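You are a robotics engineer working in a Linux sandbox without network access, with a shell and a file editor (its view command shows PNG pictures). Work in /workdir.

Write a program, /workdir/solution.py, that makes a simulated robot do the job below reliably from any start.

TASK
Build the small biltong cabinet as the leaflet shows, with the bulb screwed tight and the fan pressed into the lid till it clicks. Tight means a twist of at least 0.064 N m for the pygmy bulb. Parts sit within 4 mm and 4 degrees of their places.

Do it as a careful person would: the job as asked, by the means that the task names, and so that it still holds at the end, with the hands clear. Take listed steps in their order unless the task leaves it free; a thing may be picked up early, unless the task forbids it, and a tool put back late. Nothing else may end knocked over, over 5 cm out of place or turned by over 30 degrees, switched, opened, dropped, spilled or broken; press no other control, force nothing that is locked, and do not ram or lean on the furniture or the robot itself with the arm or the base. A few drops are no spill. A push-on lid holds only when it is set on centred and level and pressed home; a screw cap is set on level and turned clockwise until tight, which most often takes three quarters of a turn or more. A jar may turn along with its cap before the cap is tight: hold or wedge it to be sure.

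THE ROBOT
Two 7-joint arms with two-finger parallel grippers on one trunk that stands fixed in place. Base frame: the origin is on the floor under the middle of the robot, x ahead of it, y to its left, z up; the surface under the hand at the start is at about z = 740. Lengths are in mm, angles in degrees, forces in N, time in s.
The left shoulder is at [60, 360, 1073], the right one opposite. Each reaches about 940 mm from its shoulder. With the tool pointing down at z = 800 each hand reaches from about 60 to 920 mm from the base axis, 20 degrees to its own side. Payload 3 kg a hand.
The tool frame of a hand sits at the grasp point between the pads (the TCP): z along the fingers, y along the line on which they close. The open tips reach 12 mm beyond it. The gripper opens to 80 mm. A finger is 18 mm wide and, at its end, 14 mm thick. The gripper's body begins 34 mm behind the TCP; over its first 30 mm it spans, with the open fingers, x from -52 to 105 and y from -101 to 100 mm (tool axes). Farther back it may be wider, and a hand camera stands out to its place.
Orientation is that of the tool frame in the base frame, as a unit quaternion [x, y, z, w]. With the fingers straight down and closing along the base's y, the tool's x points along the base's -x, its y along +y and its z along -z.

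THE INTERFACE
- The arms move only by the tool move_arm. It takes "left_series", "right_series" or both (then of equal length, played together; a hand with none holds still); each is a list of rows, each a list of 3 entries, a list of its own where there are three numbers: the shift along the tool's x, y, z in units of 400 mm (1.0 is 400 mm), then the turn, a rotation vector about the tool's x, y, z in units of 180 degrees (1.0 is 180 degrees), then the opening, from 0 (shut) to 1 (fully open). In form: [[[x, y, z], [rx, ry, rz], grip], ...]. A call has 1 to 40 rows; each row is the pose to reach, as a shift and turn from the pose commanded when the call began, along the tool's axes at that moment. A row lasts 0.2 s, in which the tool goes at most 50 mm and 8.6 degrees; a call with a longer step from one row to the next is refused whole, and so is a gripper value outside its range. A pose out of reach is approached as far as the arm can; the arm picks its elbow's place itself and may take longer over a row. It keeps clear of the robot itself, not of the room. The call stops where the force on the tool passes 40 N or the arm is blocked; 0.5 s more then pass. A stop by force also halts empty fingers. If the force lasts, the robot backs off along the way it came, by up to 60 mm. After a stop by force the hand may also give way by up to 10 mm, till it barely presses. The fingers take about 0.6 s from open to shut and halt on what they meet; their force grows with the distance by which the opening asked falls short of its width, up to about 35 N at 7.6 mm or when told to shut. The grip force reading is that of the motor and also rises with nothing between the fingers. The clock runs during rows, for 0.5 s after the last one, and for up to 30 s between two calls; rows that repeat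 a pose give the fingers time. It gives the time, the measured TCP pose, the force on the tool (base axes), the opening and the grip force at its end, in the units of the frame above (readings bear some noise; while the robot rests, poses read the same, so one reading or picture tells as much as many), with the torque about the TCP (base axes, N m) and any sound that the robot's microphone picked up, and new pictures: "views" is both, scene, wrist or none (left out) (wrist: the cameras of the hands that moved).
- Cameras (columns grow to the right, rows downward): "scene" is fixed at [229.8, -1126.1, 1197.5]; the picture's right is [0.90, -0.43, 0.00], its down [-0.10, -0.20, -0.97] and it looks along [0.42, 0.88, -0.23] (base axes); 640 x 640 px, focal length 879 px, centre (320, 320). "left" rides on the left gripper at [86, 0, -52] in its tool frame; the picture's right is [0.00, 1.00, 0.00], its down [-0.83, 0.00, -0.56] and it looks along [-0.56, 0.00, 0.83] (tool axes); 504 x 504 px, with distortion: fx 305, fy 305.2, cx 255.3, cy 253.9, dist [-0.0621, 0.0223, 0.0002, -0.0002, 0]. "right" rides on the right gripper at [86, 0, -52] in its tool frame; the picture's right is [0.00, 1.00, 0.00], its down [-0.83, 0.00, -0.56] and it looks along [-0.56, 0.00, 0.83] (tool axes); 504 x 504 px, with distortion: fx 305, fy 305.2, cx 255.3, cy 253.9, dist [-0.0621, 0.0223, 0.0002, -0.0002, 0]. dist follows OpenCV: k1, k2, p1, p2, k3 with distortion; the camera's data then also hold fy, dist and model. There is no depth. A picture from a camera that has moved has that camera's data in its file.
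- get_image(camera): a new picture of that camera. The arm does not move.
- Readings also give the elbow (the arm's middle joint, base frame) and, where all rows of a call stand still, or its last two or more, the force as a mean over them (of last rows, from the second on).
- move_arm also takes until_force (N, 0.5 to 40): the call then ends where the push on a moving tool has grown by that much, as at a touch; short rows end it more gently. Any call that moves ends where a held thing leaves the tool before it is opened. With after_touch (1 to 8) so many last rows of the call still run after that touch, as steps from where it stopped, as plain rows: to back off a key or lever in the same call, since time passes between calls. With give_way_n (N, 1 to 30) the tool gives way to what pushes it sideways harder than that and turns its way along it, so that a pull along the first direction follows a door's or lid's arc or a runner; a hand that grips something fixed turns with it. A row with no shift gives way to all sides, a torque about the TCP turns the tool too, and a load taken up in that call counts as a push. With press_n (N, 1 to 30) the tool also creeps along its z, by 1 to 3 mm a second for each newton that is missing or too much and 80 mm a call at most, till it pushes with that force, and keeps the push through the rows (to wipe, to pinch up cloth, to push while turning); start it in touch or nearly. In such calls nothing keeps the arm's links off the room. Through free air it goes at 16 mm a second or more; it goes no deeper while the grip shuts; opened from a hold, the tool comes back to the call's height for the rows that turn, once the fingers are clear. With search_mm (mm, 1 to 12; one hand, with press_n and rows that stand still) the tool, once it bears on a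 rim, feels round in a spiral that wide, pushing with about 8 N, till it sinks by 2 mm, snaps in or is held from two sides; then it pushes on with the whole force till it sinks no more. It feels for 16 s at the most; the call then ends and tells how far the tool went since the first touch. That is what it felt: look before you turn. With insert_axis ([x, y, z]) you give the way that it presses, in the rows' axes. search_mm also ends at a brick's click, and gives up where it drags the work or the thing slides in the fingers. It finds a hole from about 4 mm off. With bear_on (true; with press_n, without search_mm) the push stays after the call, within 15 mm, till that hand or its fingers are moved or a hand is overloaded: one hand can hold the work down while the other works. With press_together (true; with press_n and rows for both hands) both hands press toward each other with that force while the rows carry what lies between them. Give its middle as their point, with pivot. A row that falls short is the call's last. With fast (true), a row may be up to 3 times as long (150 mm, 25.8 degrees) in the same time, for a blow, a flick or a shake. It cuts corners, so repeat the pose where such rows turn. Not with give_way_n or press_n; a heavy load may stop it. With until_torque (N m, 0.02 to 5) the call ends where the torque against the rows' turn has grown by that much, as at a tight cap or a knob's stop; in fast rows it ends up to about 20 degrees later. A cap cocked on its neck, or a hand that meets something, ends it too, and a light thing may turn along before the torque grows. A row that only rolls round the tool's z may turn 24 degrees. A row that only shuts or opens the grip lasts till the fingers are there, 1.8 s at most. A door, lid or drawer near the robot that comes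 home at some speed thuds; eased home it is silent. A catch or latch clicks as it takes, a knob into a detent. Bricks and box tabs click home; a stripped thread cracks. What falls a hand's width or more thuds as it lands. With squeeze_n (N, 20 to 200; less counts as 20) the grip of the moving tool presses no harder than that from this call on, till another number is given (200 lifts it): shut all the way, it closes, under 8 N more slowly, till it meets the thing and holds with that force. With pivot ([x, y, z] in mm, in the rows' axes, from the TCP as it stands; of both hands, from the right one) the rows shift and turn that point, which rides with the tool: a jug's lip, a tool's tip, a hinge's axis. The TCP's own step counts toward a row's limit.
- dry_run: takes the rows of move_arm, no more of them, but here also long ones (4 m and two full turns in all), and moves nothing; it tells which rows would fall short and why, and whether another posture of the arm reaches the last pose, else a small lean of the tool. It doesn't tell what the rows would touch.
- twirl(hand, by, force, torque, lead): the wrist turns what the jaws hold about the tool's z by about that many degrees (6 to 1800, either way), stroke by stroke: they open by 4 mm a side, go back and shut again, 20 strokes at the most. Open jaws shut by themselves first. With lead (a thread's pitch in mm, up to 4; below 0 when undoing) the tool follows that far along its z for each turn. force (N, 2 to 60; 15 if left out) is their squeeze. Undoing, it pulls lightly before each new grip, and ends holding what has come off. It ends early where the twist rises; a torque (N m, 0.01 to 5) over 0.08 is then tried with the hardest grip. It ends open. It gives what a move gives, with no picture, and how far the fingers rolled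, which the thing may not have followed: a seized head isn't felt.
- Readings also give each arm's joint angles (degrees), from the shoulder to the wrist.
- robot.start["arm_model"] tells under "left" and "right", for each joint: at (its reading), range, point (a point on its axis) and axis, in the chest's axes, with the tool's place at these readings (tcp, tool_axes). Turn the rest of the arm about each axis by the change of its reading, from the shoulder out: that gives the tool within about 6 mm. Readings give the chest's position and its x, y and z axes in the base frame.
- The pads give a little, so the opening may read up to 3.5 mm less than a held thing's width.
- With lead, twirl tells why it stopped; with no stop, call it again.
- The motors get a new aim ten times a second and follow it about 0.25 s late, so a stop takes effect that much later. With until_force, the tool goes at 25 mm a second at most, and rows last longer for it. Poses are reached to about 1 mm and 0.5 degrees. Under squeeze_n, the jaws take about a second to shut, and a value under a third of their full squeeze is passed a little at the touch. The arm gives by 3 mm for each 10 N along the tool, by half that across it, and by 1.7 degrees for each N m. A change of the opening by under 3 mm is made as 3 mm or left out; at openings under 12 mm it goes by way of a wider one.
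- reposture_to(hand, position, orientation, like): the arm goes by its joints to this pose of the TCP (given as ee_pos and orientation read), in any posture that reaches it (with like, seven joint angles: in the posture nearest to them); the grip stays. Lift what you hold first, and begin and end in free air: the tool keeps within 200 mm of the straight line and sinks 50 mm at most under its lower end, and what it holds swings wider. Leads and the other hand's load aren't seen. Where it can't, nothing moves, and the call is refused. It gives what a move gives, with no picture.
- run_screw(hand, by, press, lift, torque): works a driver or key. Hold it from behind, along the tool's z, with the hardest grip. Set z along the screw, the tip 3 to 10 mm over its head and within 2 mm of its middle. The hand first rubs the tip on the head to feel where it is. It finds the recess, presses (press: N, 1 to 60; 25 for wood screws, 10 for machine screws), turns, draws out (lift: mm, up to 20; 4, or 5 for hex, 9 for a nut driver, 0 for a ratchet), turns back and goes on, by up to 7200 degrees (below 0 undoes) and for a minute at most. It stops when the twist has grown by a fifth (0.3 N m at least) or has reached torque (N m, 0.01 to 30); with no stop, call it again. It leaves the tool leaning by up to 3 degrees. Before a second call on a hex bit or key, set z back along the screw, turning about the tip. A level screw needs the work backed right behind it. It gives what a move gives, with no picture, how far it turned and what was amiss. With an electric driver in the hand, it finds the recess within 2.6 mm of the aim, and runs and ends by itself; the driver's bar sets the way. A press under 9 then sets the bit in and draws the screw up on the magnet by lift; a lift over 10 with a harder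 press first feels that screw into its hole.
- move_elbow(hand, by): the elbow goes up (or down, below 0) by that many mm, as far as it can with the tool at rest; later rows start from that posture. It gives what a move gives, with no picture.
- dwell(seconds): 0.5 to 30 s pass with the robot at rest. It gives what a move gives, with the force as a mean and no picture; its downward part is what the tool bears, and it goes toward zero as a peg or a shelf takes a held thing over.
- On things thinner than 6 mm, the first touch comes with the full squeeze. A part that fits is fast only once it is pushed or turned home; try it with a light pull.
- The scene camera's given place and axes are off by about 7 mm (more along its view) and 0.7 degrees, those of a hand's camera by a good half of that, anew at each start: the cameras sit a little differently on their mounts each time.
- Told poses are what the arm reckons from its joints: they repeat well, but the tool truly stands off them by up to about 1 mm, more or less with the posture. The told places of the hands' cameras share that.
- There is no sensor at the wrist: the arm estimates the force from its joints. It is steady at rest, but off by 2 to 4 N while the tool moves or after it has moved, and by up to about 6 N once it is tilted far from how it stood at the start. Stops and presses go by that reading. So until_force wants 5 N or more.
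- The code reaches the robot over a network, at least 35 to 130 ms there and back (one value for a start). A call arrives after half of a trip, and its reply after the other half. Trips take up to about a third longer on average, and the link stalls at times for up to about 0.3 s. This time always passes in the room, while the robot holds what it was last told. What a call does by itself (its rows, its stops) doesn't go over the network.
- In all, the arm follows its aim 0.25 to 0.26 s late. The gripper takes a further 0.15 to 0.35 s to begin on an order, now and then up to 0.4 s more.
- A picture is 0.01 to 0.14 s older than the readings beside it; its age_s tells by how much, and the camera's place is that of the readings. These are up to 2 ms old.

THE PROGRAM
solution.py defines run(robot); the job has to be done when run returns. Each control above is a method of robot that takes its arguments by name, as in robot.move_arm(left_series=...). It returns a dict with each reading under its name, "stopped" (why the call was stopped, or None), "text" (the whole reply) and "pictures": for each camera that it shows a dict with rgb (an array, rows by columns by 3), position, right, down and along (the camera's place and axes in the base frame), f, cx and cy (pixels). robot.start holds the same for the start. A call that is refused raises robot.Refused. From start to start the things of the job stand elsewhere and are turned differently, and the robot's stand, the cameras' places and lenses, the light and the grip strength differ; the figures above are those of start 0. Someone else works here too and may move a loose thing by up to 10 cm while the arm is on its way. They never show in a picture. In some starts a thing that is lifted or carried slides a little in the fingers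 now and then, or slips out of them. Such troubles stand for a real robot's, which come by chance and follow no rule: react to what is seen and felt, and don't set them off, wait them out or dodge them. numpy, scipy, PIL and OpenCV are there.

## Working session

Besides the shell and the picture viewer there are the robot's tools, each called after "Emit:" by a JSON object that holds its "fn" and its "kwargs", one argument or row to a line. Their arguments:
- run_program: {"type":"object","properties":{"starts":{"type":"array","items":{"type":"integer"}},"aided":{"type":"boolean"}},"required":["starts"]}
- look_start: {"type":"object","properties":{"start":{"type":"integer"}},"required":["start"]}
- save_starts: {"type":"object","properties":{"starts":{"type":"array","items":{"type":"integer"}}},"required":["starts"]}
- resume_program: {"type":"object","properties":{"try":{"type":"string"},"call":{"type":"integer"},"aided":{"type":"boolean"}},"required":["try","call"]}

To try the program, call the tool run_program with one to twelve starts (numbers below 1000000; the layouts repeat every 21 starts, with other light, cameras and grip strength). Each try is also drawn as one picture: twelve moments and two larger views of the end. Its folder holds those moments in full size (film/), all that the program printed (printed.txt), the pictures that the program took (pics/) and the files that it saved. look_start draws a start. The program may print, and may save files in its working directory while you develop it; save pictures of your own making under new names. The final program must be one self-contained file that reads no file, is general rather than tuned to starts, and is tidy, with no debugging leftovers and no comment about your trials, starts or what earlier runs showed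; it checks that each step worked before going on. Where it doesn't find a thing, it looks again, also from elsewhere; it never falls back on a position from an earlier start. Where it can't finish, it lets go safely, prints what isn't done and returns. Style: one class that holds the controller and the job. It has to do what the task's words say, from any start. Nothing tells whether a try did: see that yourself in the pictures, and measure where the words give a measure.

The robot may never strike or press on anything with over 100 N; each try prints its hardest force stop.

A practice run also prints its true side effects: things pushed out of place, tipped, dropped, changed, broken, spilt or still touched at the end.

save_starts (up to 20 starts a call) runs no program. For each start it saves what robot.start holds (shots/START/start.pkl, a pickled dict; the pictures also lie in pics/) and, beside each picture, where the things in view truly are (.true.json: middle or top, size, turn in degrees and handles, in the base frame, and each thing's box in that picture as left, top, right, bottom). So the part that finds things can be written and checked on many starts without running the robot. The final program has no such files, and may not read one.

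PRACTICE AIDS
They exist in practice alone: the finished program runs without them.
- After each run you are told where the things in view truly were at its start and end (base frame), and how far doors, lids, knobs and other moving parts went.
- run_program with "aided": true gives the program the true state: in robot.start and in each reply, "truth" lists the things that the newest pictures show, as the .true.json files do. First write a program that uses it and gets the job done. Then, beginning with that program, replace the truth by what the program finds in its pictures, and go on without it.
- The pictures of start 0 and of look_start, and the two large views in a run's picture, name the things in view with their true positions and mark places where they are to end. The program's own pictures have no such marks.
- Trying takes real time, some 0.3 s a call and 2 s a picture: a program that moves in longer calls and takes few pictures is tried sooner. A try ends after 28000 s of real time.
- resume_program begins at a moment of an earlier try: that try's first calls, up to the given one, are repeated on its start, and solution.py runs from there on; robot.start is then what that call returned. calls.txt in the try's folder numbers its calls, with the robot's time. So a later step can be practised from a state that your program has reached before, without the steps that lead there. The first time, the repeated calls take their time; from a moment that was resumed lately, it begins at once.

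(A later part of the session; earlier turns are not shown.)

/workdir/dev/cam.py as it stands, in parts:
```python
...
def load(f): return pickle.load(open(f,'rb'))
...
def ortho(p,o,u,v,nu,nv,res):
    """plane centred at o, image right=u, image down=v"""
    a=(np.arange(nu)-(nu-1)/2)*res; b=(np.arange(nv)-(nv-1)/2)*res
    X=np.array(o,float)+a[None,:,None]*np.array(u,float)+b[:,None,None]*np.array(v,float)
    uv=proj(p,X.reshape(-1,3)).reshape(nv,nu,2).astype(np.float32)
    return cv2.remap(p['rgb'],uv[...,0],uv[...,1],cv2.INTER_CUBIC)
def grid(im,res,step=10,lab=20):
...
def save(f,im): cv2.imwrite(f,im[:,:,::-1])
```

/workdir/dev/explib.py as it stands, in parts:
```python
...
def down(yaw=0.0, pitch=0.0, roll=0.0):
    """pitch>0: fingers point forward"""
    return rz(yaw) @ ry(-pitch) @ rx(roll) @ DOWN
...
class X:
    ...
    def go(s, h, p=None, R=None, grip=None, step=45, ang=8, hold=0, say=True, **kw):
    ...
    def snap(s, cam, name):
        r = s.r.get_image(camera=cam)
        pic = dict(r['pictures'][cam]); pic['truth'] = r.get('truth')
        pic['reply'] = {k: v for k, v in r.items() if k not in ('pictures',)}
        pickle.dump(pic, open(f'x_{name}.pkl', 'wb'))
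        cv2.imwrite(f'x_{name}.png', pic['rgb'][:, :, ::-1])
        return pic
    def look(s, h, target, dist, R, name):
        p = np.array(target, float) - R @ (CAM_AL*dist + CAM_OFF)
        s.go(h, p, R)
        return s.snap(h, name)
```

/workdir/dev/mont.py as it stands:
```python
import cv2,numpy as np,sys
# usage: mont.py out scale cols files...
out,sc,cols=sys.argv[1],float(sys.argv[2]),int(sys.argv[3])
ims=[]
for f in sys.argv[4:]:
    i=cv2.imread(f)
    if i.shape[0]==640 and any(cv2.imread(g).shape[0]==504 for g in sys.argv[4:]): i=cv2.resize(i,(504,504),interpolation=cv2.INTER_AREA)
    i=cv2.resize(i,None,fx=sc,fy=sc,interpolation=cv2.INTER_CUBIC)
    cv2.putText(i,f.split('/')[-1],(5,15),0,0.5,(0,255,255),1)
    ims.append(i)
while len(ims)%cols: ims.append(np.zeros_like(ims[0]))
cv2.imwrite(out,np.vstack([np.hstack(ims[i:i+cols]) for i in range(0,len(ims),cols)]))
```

Emit:
{"fn": "run_program", "kwargs": {
  "starts": [0],
  "aided": true
}}

```text
start 0: the program ran to its end; ended at 43 s after 33 calls; force stops 0; side effects: none; picture: runs/003_start0/film.png
truly, at the start (base frame, mm): cabinet base middle [822.0, 193.0, 768.0], turned -79.0 degrees; grooved post middle [738.0, 417.0, 843.0], turned -90.0 degrees; grooved post middle [738.0, 353.0, 843.0], turned -90.0 degrees; grooved post middle [802.0, 417.0, 843.0], turned -90.0 degrees; grooved post middle [802.0, 353.0, 843.0], turned -90.0 degrees; clear wide panel middle [810.0, 555.0, 832.0], turned -90.0 degrees; notched end panel middle [690.0, 555.0, 832.0], turned -90.0 degrees; clear wide panel middle [870.0, 555.0, 832.0], turned -90.0 degrees; notched end panel middle [750.0, 555.0, 832.0], turned -90.0 degrees; hanging rod middle [660.0, -150.0, 764.0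], turned -90.0 degrees; hanging rod middle [694.0, -150.0, 764.0], turned -90.0 degrees; hanging rod middle [730.0, -150.0, 764.0], turned -90.0 degrees; slotted drip shield middle [867.0, 5.0, 778.0], turned -105.0 degrees; cabinet lid middle [883.0, -187.0, 756.0], turned -95.0 degrees; pygmy bulb middle [670.0, 15.0, 771.0], turned -90.0 degrees; blue fan middle [746.0, -2.0, 756.0], turned -81.0 degrees
truly, at the end (base frame, mm): cabinet base middle [600.0, 165.0, 768.0], turned -87.0 degrees; grooved post middle [738.0, 417.0, 843.0], turned -90.0 degrees; grooved post middle [738.0, 353.0, 843.0], turned -90.0 degrees; grooved post middle [802.0, 417.0, 843.0], turned -90.0 degrees; grooved post middle [802.0, 353.0, 843.0], turned -90.0 degrees; clear wide panel middle [810.0, 555.0, 832.0], turned -90.0 degrees; notched end panel middle [690.0, 555.0, 832.0], turned -90.0 degrees; clear wide panel middle [870.0, 555.0, 832.0], turned -90.0 degrees; notched end panel middle [750.0, 555.0, 832.0], turned -90.0 degrees; hanging rod middle [660.0, -150.0, 764.0], turned -90.0 degrees; hanging rod middle [694.0, -150.0, 764.0], turned -90.0 degrees; hanging rod middle [730.0, -150.0, 764.0], turned -90.0 degrees; slotted drip shield middle [867.0, 5.0, 778.0], turned -105.0 degrees; cabinet lid middle [883.0, -187.0, 756.0], turned -95.0 degrees; pygmy bulb middle [670.0, 15.0, 771.0], turned -90.0 degrees; blue fan middle [746.0, -2.0, 756.0], turned -81.0 degrees
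24.8, 60.8, 32.6]  
[0.7, -3.2, 2.6]
left t 17.9 at [822.1 192.7 804.7] err [ 0.1 -0.3 -0.3] [ 0.01 -0.11  0.02] F [-2.6, -2.0, 1.3] T [0.19, -0.12, 0.09] w 0.0 27.0 q [-0.6, 66.5, 23.4, 56.4, -24.6, 61.2, 32.6]  
left t 21.0 at [621.8 170.7 807.8] err [1.8 0.7 2.8] [-0.11 -0.34  0.11] F [6.2, -2.0, 4.5] T [0.16, 0.1, 0.07] w 0.0 26.9 q [-10.6, 35.7, 28.7, 116.3, -29.5, 34.7, 38.3]  
left t 22.8 at [621.2 170.5 797.7] err [1.2 0.5 3.7] [-0.23 -0.34  0.11] F [5.5, -2.8, 8.0] T [0.2, 0.11, 0.11] w 0.0 27.8 q [-10.0, 36.9, 27.9, 116.1, -30.1, 33.8, 38.7]  
left t 25.0 at [621.  170.8 797.9] err [1.  0.8 3.9] [-0.23 -0.34  0.23] F [-0.3, -2.2, 3.2] T [0.27, -0.02, 0.04] w 56.2 0.1 q [-10.0, 36.8, 27.8, 116.2, -30.1, 33.7, 38.7]  
left t 26.5 at [619.9 170.3 860.2] err [-0.1  0.3  0.2] [0.   0.11 0.23] F [-0.8, -2.6, 2.7] T [0.24, -0.07, 0.04] w 79.9 0.1 q [-13.1, 29.3, 32.3, 117.5, -24.1, 39.9, 34.9]  
left t 28.2 at [652.7 170.2 911.8] err [0.3 0.2 0.4] [-0.22  0.13  0.06] F [-1.5, -3.4, 0.8] T [0.35, 0.01, -0.24] w 79.9 0.1 q [-8.3, 46.4, 33.0, 78.6, -12.3, 89.6, 25.1]  
left t 29.3 at [657.8 170.5 832.1] err [-0.2  0.5  0.5] [-0.19  0.13  0.17] F [-1.2, -3.4, 2.5] T [0.41, -0.23, -0.23] w 79.9 0.0 q [-7.2, 54.2, 31.5, 77.3, -15.5, 83.7, 25.1]  
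left t 31.4 at [532.6 170.7 887. ] err [0.1 0.7 1.3] [ 0.04 -0.15 -0.23] F [0.0, -1.7, 2.4] T [0.02, 0.11, 0.1] w 79.9 0.0 q [-4.3, 9.9, 21.2, 143.5, -50.2, 11.7, 63.9]  
left t 33.6 at [ 500.4  400.9 1080.6] err [0.4 0.9 0.6] [-0.34 -0.    0.11] F [0.7, -2.0, 1.0] T [0.14, 0.02, 0.11] w 79.9 0.1 q [-21.7, -19.3, 15.2, 137.1, 6.0, 61.7, -10.0]  
left t 35.2 at [ 681.4  497.6 1010.3] err [ 0.7 -0.   0.8] [-0.2   0.09 -0.13] F [-1.8, -2.1, 3.1] T [0.02, 0.02, -0.04] w 79.9 0.0 q [-24.5, 14.6, 13.2, 111.8, -8.8, 45.0, 23.7]  
left t 37.1 at [ 500.5  400.1 1080.9] err [0.5 0.1 0.9] [-0.    0.11  0.11] F [-0.5, -3.0, 2.2] T [0.23, 0.0, -0.01] w 79.9 0.1 q [-21.0, -19.1, 14.8, 136.9, 5.4, 61.8, -9.5]  
left t 38.9 at [ 745.   385.7 1054.3] err [0.9 0.7 0.5] [-0.    0.34  0.11] F [0.8, -1.8, 3.2] T [0.11, 0.07, -0.1] w 79.9 0.0 q [-17.3, 26.8, 19.0, 85.2, -9.0, 69.9, 3.1]  
left t 40.7 at [ 680.1  555.9 1050.4] err [0.1 0.9 0.4] [-0.23  0.04 -0.1 ] F [-1.0, -2.2, 2.7] T [0.19, -0.2, -0.06] w 79.9 0.0 q [-28.6, 22.4, 13.6, 90.7, -6.7, 72.5, -13.6]  
left t 42.5 at [ 500.5  500.4 1080.8] err [0.5 0.4 0.8] [ 0.11  0.11 -0.23] F [0.1, -0.4, 0.8] T [-0.01, 0.03, 0.01] w 79.9 0.0 q [-30.3, -15.4, 12.0, 133.7, 3.4, 61.4, -20.6]
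```

```bash
cd /workdir/runs/003_start0; head -9 printed.txt; python3 ../../dev/mont.py /tmp/m0.png 1.0 4 x_b0.png x_b1.png x_b2.png x_b3.png x_s3.png x_b4.png x_b5.png x_b6.png x_b7.png x_p0.png x_p1.png x_p2.png
```

```text
right t 1.8 at [ 449.  -350.7 1049.9] err [-1.  -0.7 -0.1] [0.23 0.   0.11] F [-0.7, 2.4, -0.6] T [-0.08, -0.02, -0.14] w 79.9 0.0 q [10.3, -26.9, -8.6, 148.9, -4.4, 57.8, 4.8]  
left t 5.0 at [ 549.   401.2 1079.6] err [-1.   1.2 -0.4] [ 0.11  0.11 -0.  ] F [0.1, -2.6, 2.0] T [0.23, -0.01, 0.02] w 79.9 0.0 q [-33.2, -11.3, 27.2, 128.6, 5.7, 61.7, -9.2]  
left t 7.7 at [ 761.5  194.1 1001.3] err [-0.5  1.1  1.3] [ 0.01 -0.11  0.02] F [-0.5, -2.6, 0.8] T [0.19, -0.03, 0.08] w 79.9 0.0 q [-8.0, 38.1, 29.3, 78.5, -19.1, 68.2, 34.1]  
left t 10.0 at [821.8 193.1 859.8] err [-0.2  0.1 -0.2] [ 0.01 -0.11  0.02] F [0.6, -2.6, 1.6] T [0.19, 0.1, 0.07] w 47.9 0.0 q [-1.8, 61.3, 25.2, 58.1, -24.3, 65.1, 32.7]  
left t 13.3 at [822.1 193.  794.9] err [ 0.1  0.  -0.1] [ 0.01 -0.11  0.02] F [0.7, -3.2, 2.6] T [0.2, 0.13, 0.13] w 47.9 0.0 q [-0.4, 67.7, 23.3, 55.6, -24.8, 60.8, 32.5]  
left t 14.8 at [822.2 193.1 795.1] err [0.2 0.1 0.1] [ 0.01 -0.11  0.02] F [0.7, -3.2, 2.5] T [0.19, 0.13, 0.13] w 0.0 27.0 q [-0.4, 67.6, 23.3, 55.6, -24.8, 60.8, 32.6]  
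[0.7, -3.2, 2.6]
left t 17.9 at [822.1 192.7 804.7] err [ 0.1 -0.3 -0.3] [ 0.01 -0.11  0.02] F [-2.6, -2.0, 1.3] T [0.19, -0.12, 0.09] w 0.0 27.0 q [-0.6, 66.5, 23.4, 56.4, -24.6, 61.2, 32.6]  
left t 21.0 at [621.8 170.7 807.8] err [1.8 0.7 2.8] [-0.11 -0.34  0.11] F [6.2, -2.0, 4.5] T [0.16, 0.1, 0.07] w 0.0 26.9 q [-10.6, 35.7, 28.7, 116.3, -29.5, 34.7, 38.3]  
```

View /tmp/m0.png

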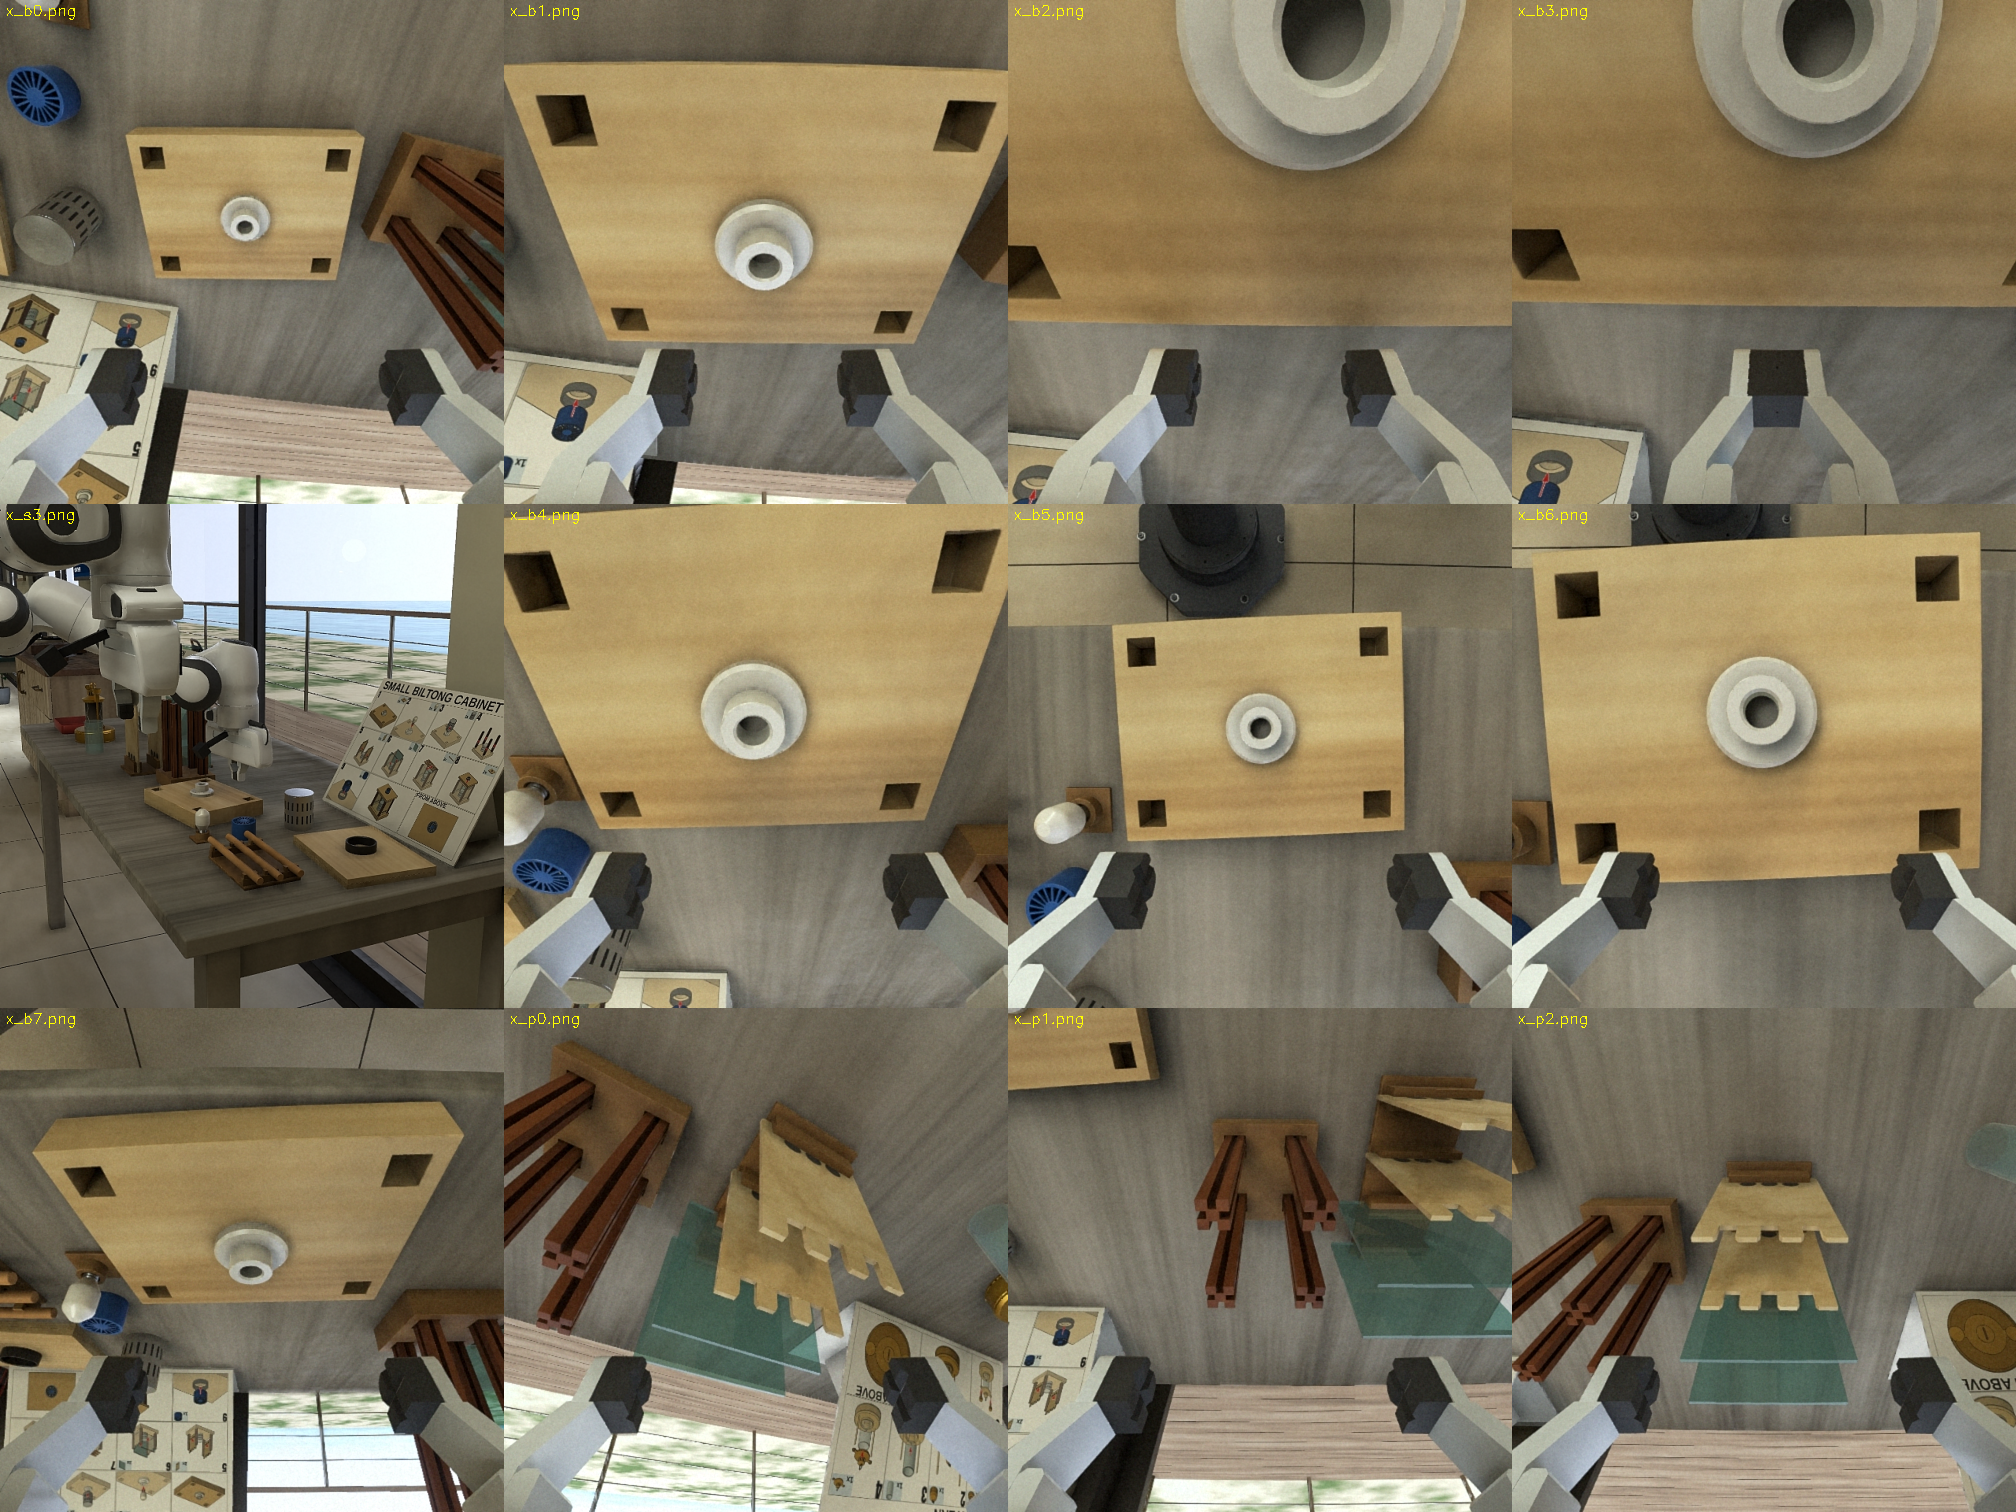

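```bash
cd /workdir; cat > /tmp/a.py <<'E'
import sys; sys.path.insert(0,'/workdir/dev')
from cam import *
d='runs/003_start0/'
P={n:load(d+f'x_{n}.pkl') for n in ['b0','b1','b2','b3','b4','b5','b6','b7','p0','p1','p2']}
for n in P: print(n,[(t['centre'],t['yaw']) for t in P[n]['truth'] if t['name']=='cabinet base'], P[n]['position'])
a=np.radians(3); u=[-np.sin(a),np.cos(a),0]; v=[np.cos(a),np.sin(a),0]
ims=[grid(ortho(P[n],[600,165,z],u,v,960,760,0.25),0.25) for n,z in [('b6',770),('b5',770),('b4',770),('b7',770)]]
save('/tmp/m0.png',np.vstack([np.hstack(ims[:2]),np.hstack(ims[2:])]))
E
python3 /tmp/a.py
```

```text
b0 [([822.0, 193.0, 768.0], -79.0)] [ 676.5  176.7 1053.7]
b1 [([822.0, 193.0, 768.0], -79.0)] [737.2 175.7 912.3]
b2 [([734.0, 183.0, 768.0], -79.0)] [737.5 175.6 847.4]
b3 [([734.0, 183.0, 768.0], -79.0)] [737.4 175.4 857.2]
b4 [([600.0, 165.0, 768.0], -87.0)] [533.4 169.2 913.1]
b5 [([600.0, 165.0, 768.0], -87.0)] [ 604.1  169.5 1000.6]
b6 [([600.0, 165.0, 768.0], -87.0)] [609.5 169.8 920.8]
b7 [([600.0, 165.0, 768.0], -87.0)] [433.2 169.9 906.6]
p0 [([600.0, 165.0, 768.0], -87.0)] [ 600.2  449.9 1046.8]
p1 [([600.0, 165.0, 768.0], -87.0)] [ 658.7  384.4 1107.3]
p2 [([600.0, 165.0, 768.0], -87.0)] [ 598.7  555.3 1110.5]
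```

View /tmp/m0.png

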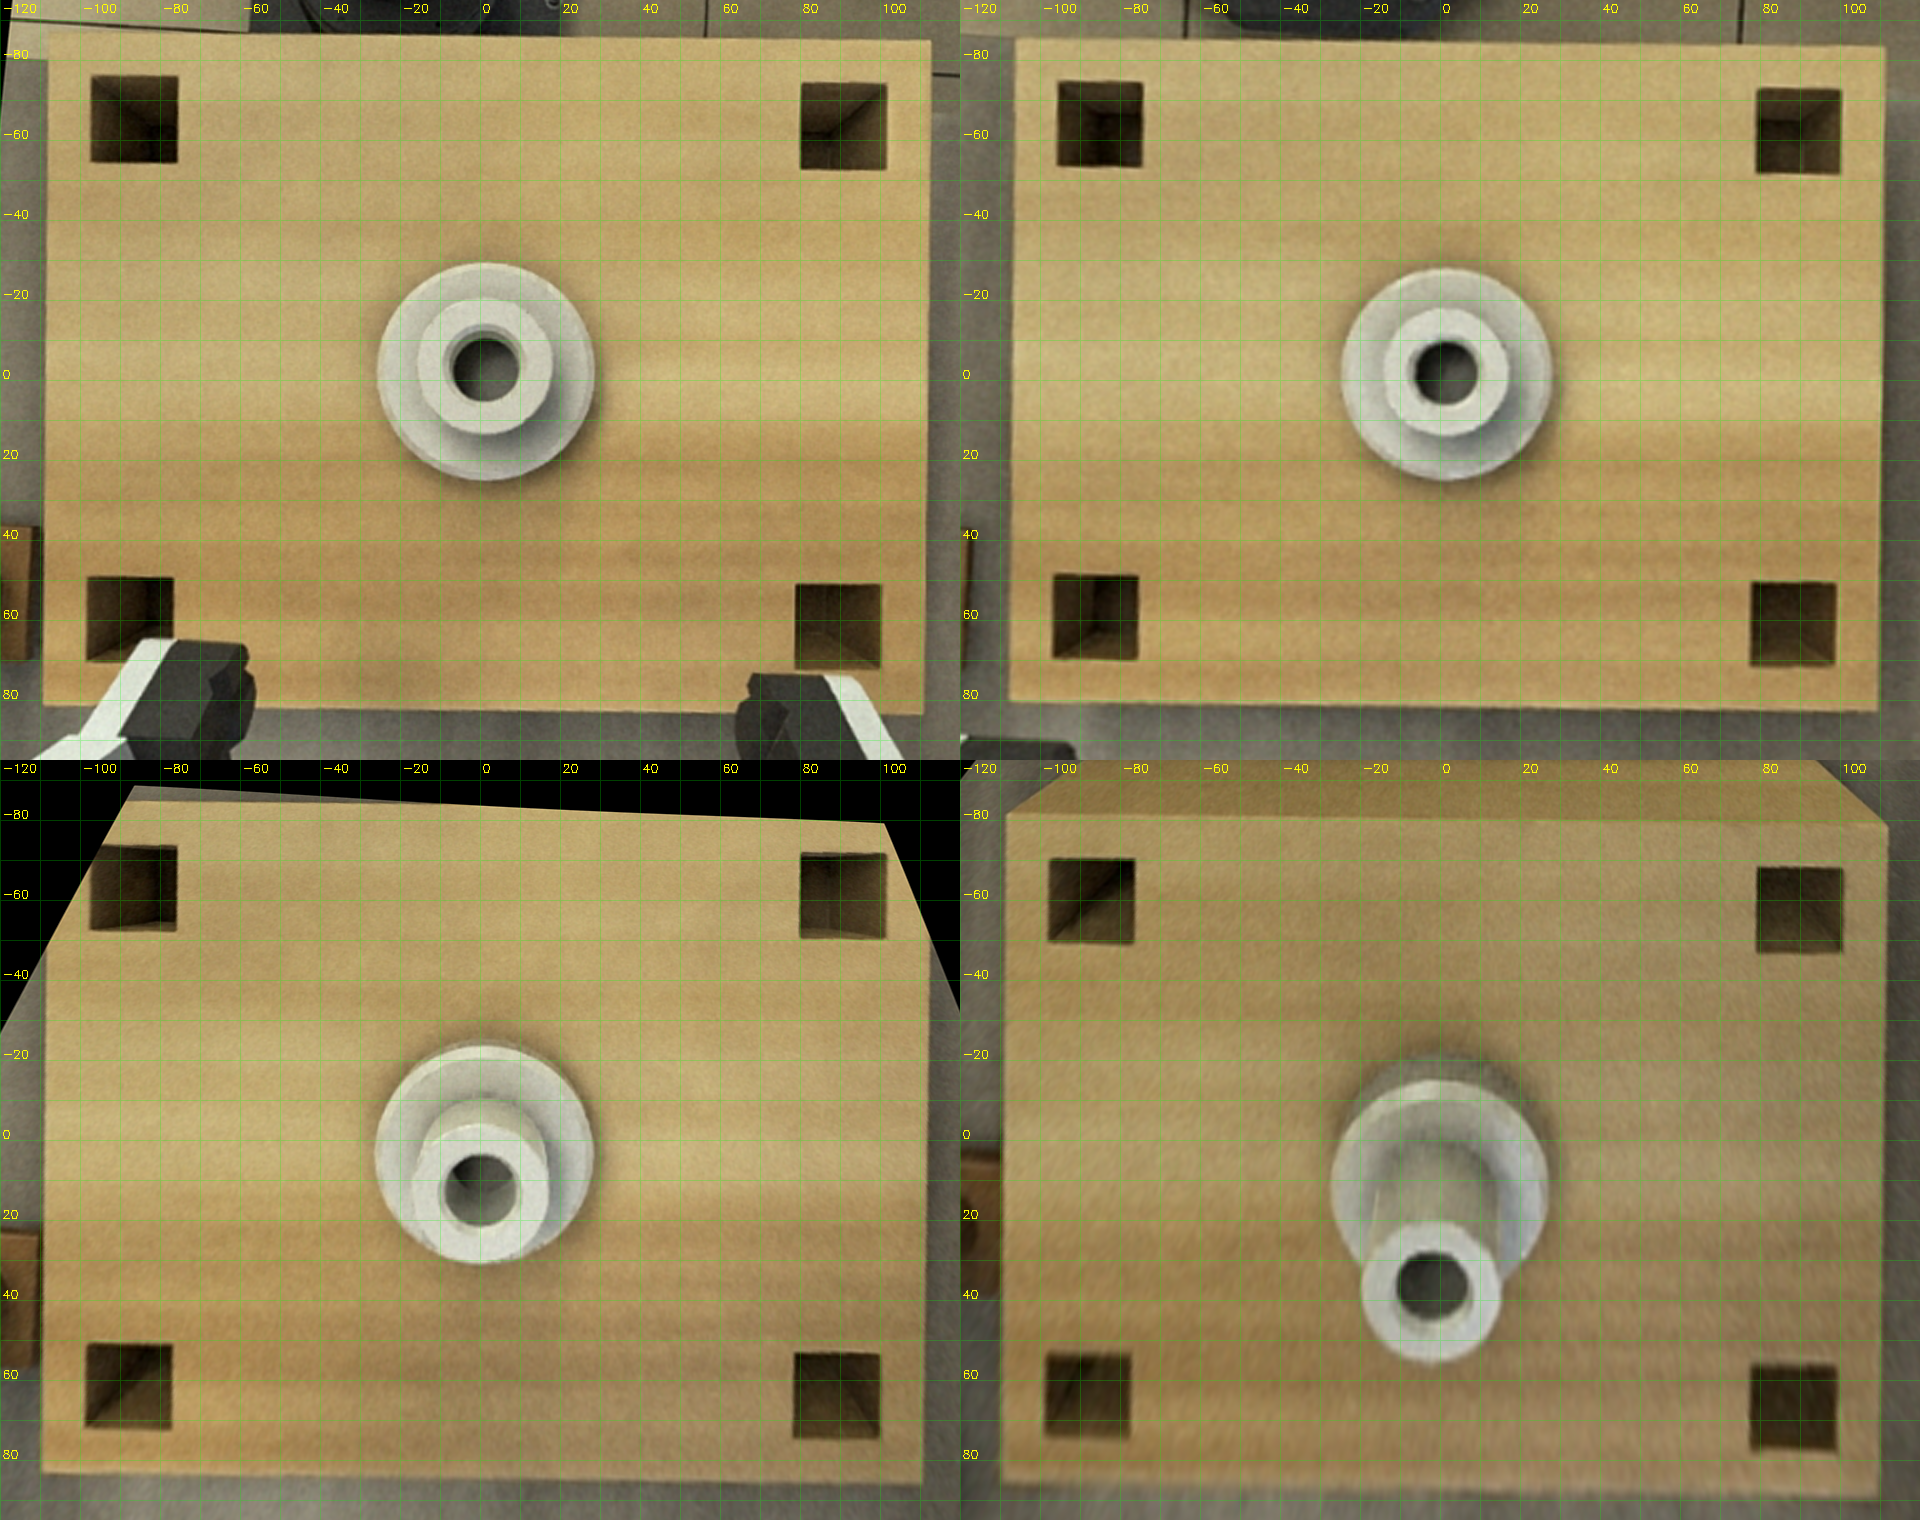

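```bash
cd /workdir; python3 -c "
import pickle,numpy as np,cv2,json
S=[pickle.load(open(f'shots/{s}/start.pkl','rb')) for s in range(20)]
ims=[cv2.resize(s['pictures']['right']['rgb'],(400,400),interpolation=cv2.INTER_AREA) for s in S]
m=np.vstack([np.hstack(ims[i*5:i*5+5]) for i in range(4)])
cv2.imwrite('/tmp/m0.png',m[:,:,::-1])
for i,s in enumerate(S):
    p=s['pictures']['right']; q=s['pictures']['left']
    t=json.load(open(f'shots/{i}/pics/000_scene.true.json'))['things']
    print(i,p['f'],p['fy'],p['cx'],p['cy'],p['dist'],q['f'],q['cx'],t[0]['foot_top_z'], s['right_orientation'], s['left_orientation'])
"; python3 -c "import cv2,scipy,numpy,sys;print(cv2.__version__,scipy.__version__,numpy.__version__,sys.version)"
```

```text
0 305.0 305.2 255.3 253.9 [-0.0621  0.0223  0.0002 -0.0002  0.    ] 305.0 255.3 [740.0, 797.0] [-0.001, 1.0, 0.0, 0.0] [0.0, 1.0, 0.0, -0.001]
1 305.0 305.2 255.3 253.9 [-0.0621  0.0223  0.0002 -0.0002  0.    ] 305.0 255.3 [740.0, 797.0] [0.0, 1.0, 0.0, 0.0] [0.0, 1.0, 0.0, 0.0]
2 305.0 305.2 255.3 253.9 [-0.0621  0.0223  0.0002 -0.0002  0.    ] 305.0 255.3 [740.0, 797.0] [0.0, 1.0, -0.001, 0.0] [0.001, 1.0, 0.0, 0.0]
3 305.0 305.2 255.3 253.9 [-0.0621  0.0223  0.0002 -0.0002  0.    ] 305.0 255.3 [740.0, 797.0] [-0.001, 1.0, 0.0, 0.0] [0.0, 1.0, 0.0, 0.0]
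4 305.0 305.2 255.3 253.9 [-0.0621  0.0223  0.0002 -0.0002  0.    ] 305.0 255.3 [740.0, 797.0] [0.001, 1.0, 0.0, 0.0] [0.0, 1.0, 0.0, 0.0]
5 305.0 305.2 255.3 253.9 [-0.0621  0.0223  0.0002 -0.0002  0.    ] 305.0 255.3 [740.0, 797.0] [0.0, 1.0, 0.0, 0.0] [0.0, 1.0, 0.0, 0.0]
6 305.0 305.2 255.3 253.9 [-0.0621  0.0223  0.0002 -0.0002  0.    ] 305.0 255.3 [740.0, 797.0] [0.0, 1.0, 0.0, 0.0] [0.0, 1.0, 0.0, 0.0]
7 305.0 305.2 255.3 253.9 [-0.0621  0.0223  0.0002 -0.0002  0.    ] 305.0 255.3 [740.0, 797.0] [-0.001, 1.0, 0.0, 0.0] [0.0, 1.0, 0.0, 0.0]
8 305.0 305.2 255.3 253.9 [-0.0621  0.0223  0.0002 -0.0002  0.    ] 305.0 255.3 [740.0, 797.0] [-0.001, 1.0, -0.001, 0.0] [0.001, 1.0, 0.0, 0.0]
9 305.0 305.2 255.3 253.9 [-0.0621  0.0223  0.0002 -0.0002  0.    ] 305.0 255.3 [740.0, 797.0] [0.0, 1.0, 0.0, 0.001] [0.0, 1.0, 0.0, 0.0]
10 305.0 305.2 255.3 253.9 [-0.0621  0.0223  0.0002 -0.0002  0.    ] 305.0 255.3 [740.0, 797.0] [0.0, 1.0, -0.001, 0.0] [-0.001, 1.0, 0.0, 0.0]
11 305.0 305.2 255.3 253.9 [-0.0621  0.0223  0.0002 -0.0002  0.    ] 305.0 255.3 [740.0, 797.0] [0.0, 1.0, 0.0, 0.001] [0.001, 1.0, 0.001, 0.0]
12 305.0 305.2 255.3 253.9 [-0.0621  0.0223  0.0002 -0.0002  0.    ] 305.0 255.3 [740.0, 797.0] [0.0, 1.0, 0.0, 0.001] [-0.001, 1.0, 0.0, 0.0]
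13 305.0 305.2 255.3 253.9 [-0.0621  0.0223  0.0002 -0.0002  0.    ] 305.0 255.3 [740.0, 797.0] [0.0, 1.0, 0.0, 0.0] [0.0, 1.0, 0.0, 0.0]
14 305.0 305.2 255.3 253.9 [-0.0621  0.0223  0.0002 -0.0002  0.    ] 305.0 255.3 [740.0, 797.0] [0.0, 1.0, 0.0, -0.001] [0.0, 1.0, 0.0, 0.0]
15 305.0 305.2 255.3 253.9 [-0.0621  0.0223  0.0002 -0.0002  0.    ] 305.0 255.3 [740.0, 797.0] [0.0, 1.0, 0.0, 0.0] [0.001, 1.0, 0.0, 0.0]
16 305.0 305.2 255.3 253.9 [-0.0621  0.0223  0.0002 -0.0002  0.    ] 305.0 255.3 [740.0, 797.0] [0.0, 1.0, 0.0, 0.0] [0.0, 1.0, 0.0, 0.0]
17 305.0 305.2 255.3 253.9 [-0.0621  0.0223  0.0002 -0.0002  0.    ] 305.0 255.3 [740.0, 797.0] [-0.001, 1.0, 0.0, 0.001] [0.0, 1.0, 0.0, -0.001]
18 305.0 305.2 255.3 253.9 [-0.0621  0.0223  0.0002 -0.0002  0.    ] 305.0 255.3 [740.0, 797.0] [0.0, 1.0, -0.001, -0.001] [0.0, 1.0, 0.0, 0.0]
19 305.0 305.2 255.3 253.9 [-0.0621  0.0223  0.0002 -0.0002  0.    ] 305.0 255.3 [740.0, 797.0] [0.0, 1.0, 0.0, 0.0] [0.0, 1.0, 0.0, 0.0]
4.12.0 1.16.1 2.3.5 3.13.15 (main, Aug  5 2026, 12:25:43) [GCC 15.3.0]
```

View /tmp/m0.png

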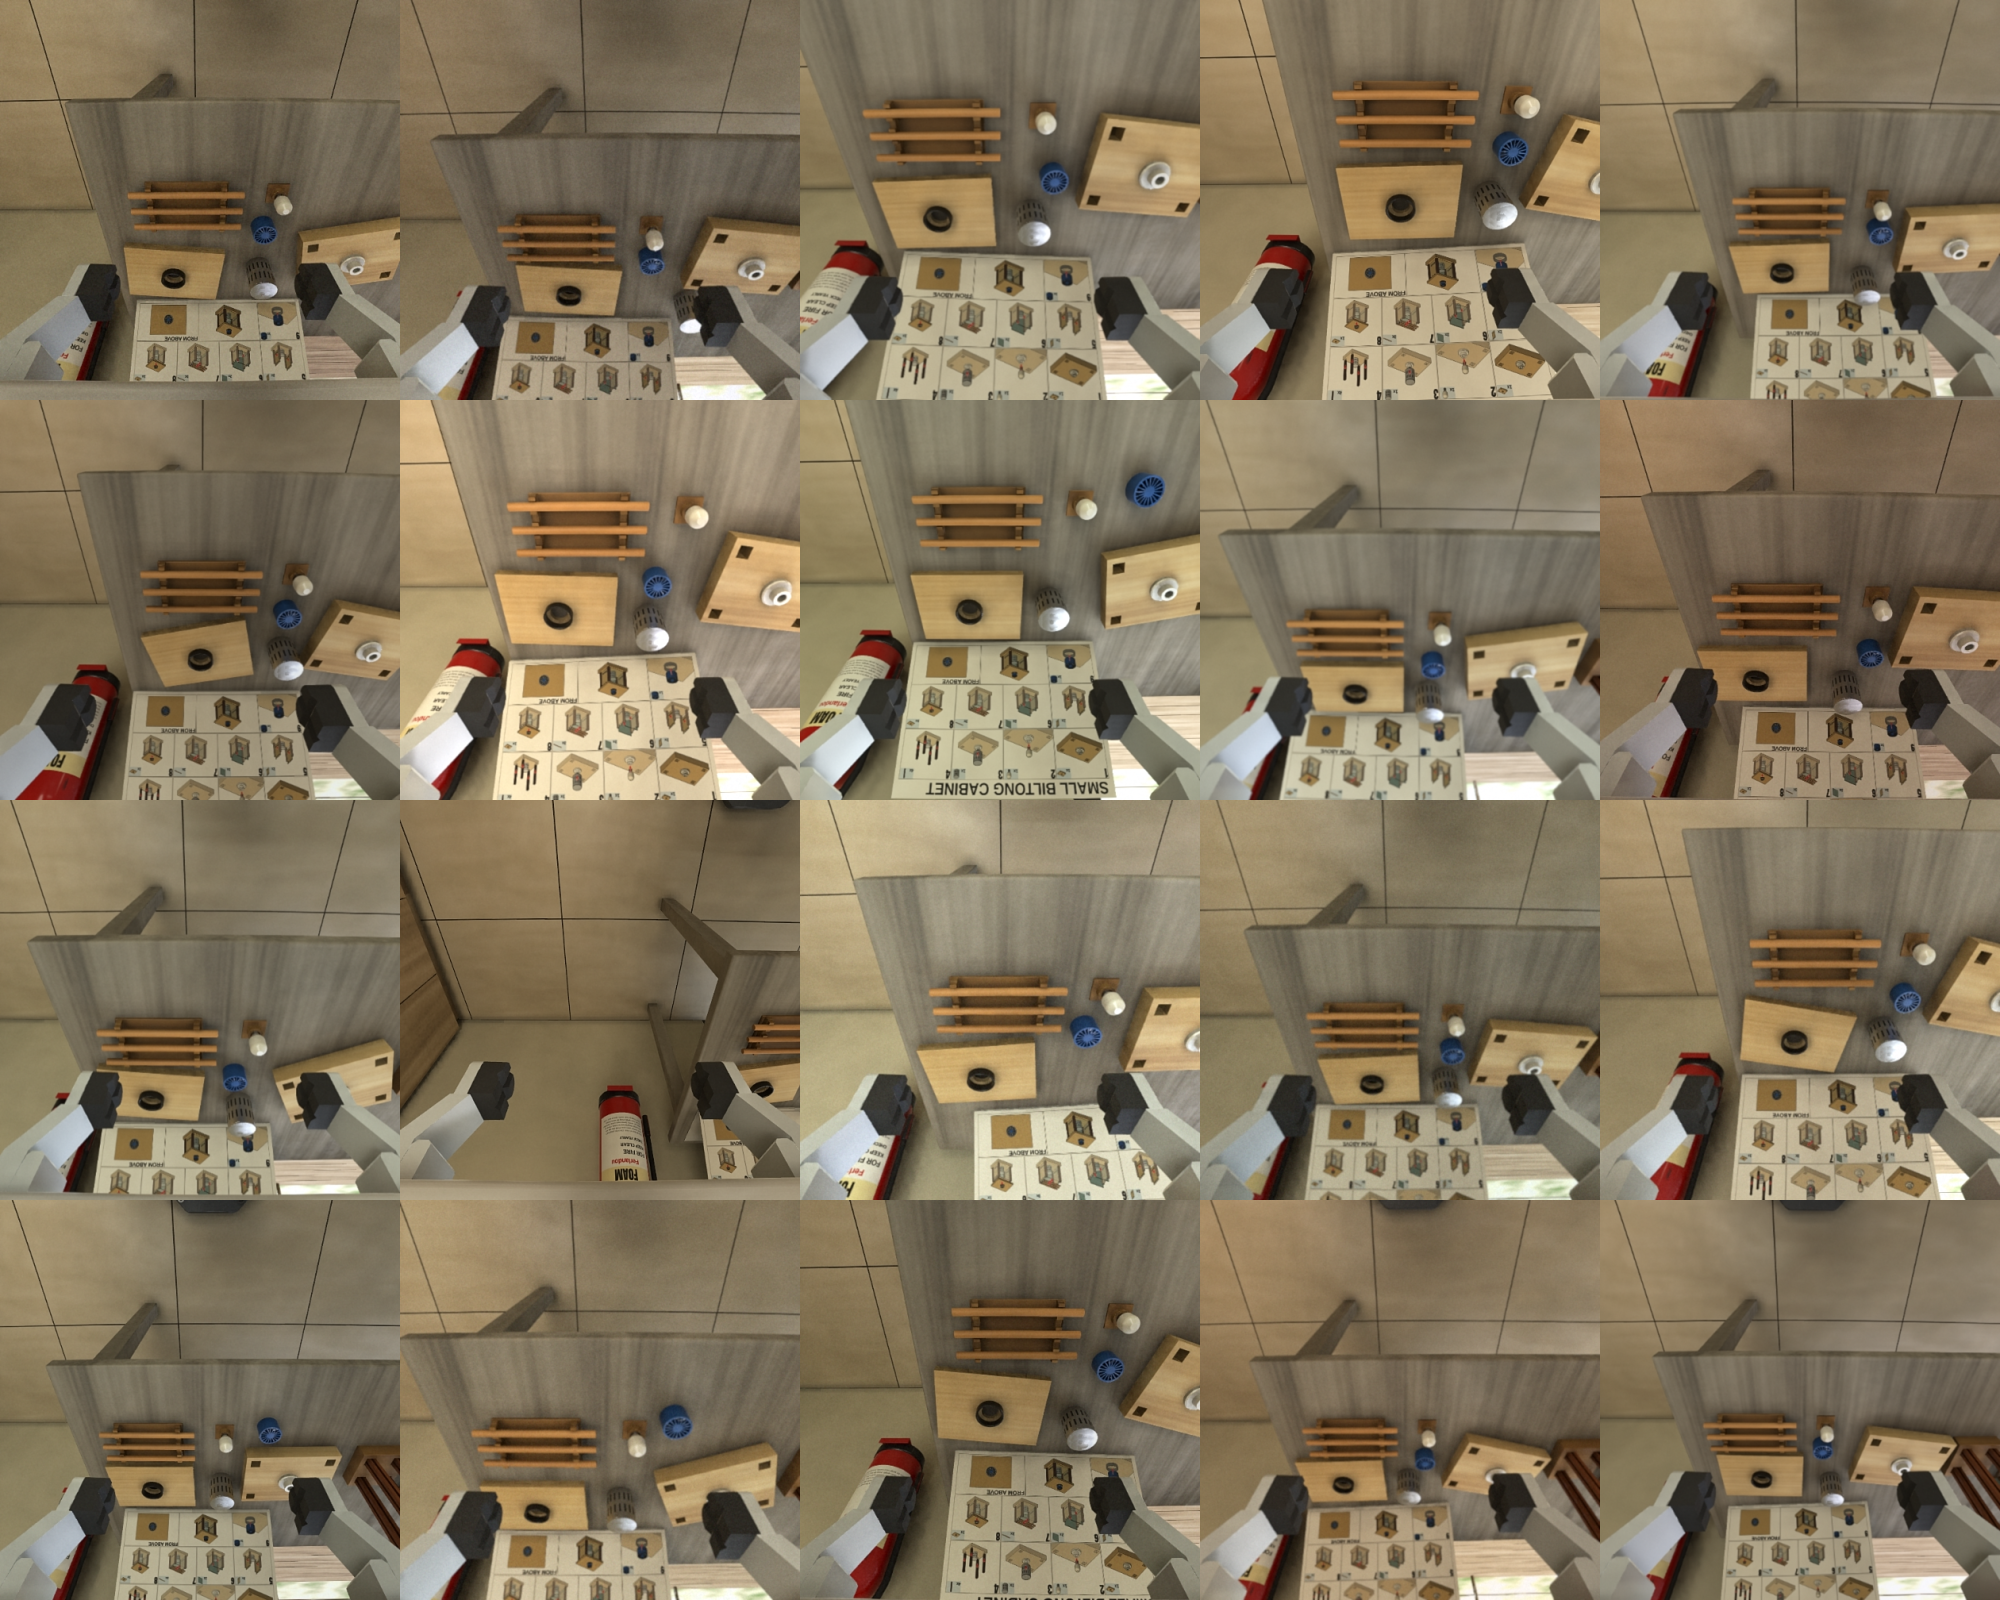

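```bash
cd /workdir; cat >> dev/explib.py <<'E'
    def tr(s, name, k=0, cam='scene'):
        r = s.r.get_image(camera=cam)
        s.truth = r['truth']
        l = [t for t in r['truth'] if t['name']==name]
        print('TRUTH', [(t['name'], t['centre'], t['yaw'], t['tilt'], t['foot_top_z']) for t in l])
        return l[k] if l else None
    def F(s, h):
        r = s.r.dwell(seconds=0.5); s.last = r
        print('   F', r[h+'_ft_force'], r[h+'_ft_torque'], r[h+'_ee_pos'], r[h+'_gripper_width'])
        return np.array(r[h+'_ft_force'])
    def extra(s):
        for l in s.last['text'].split('\n'):
            k = l.split(':')[0]
            if k not in s.last or k in ('sound',): print('   TXT', l)
E
cat > dev/e3.py <<'E'
def run(robot):
    x = X(robot)
    try: print(open('/workdir/dev/cam.py').read()[:20])
    except Exception as e: print('no read', e)
    import os; print(os.getcwd())
    b = x.tr('cabinet base'); c = np.array(b['centre']); yaw = b['yaw']+90
    x.go('right', [450,-350,1050], down(0))
    x.go('left', [550,400,1080], down(0))
    x.go('left', [c[0]-60,c[1],1000], down(yaw))
    for k in range(3):
        x.go('left', [c[0],c[1],860], down(yaw), grip=0.7)
        x.go('left', [c[0],c[1],796], down(yaw), step=20, until_force=10)
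        b = x.tr('cabinet base', cam='left'); c2 = np.array(b['centre']); yaw = b['yaw']+90
        if np.linalg.norm(c2-c) < 2: break
        x.go('left', [c[0],c[1],860], down(yaw)); c = c2
    x.go('left', grip=0, hold=3); x.extra()
    x.F('left')
    x.go('left', [c[0],c[1],816], down(yaw), step=5, hold=3); x.F('left')
    x.snap('left','b3'); x.snap('scene','s3')
    x.go('left', [610,170,816], down(0), step=20, ang=3); x.F('left')
    x.go('left', [610,170,795], down(0), step=5, hold=2); x.F('left')
    x.go('left', grip=0.7, hold=2)
    x.go('left', [610,170,880], down(0), grip=1)
    B = [610,170,775]
    for i,(d,yw,p,r) in enumerate([(170,0,-30,0),(250,0,-30,0),(230,0,0,0),(230,60,0,0),(230,-60,0,0),(230,-90,-15,0),(230,90,-15,0),(330,0,0,0),(330,-90,0,0),(200,0,-20,20),(200,0,-20,-20)]):
        x.look('left', B, d, down(yw,p,r), f'cl{i}')
    x.go('left', [450,450,1050], down(0))
    x.go('right', [500,0,1050], down(0))
    for i,(d,yw,p,r) in enumerate([(170,30,-20,0),(250,30,-20,0),(230,0,0,0),(230,60,0,0),(230,-30,0,0),(230,90,-15,0),(230,120,0,0),(330,30,0,0),(230,45,25,0)]):
        x.look('right', B, d, down(yw,p,r), f'cr{i}')
    x.look('right', [670,15,775], 170, down(0,0), 'bulb0')
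    x.look('right', [670,15,775], 150, down(0,30), 'bulb1')
    x.go('right', [670,15,850], down(0), grip=0.6)
    x.snap('right','bulb2')
    x.go('right', [670,15,788], down(0), step=20, until_force=10)
    x.snap('right','bulb3')
    x.go('right', grip=0, hold=5, squeeze_n=20); x.extra(); x.F('right')
    x.snap('right','bulb4')
    x.go('right', [670,15,800], step=3); x.F('right')
    x.go('right', [670,15,870])
    x.snap('right','bulb5')
    x.go('right', [610,170,870])
    x.snap('right','bulb6')
    x.go('right', [610,170,848])
    x.snap('right','bulb7'); x.tr('pygmy bulb'); x.tr('cabinet base')
E
cat dev/explib.py dev/e3.py > solution.py
```

```text
(no output)
```

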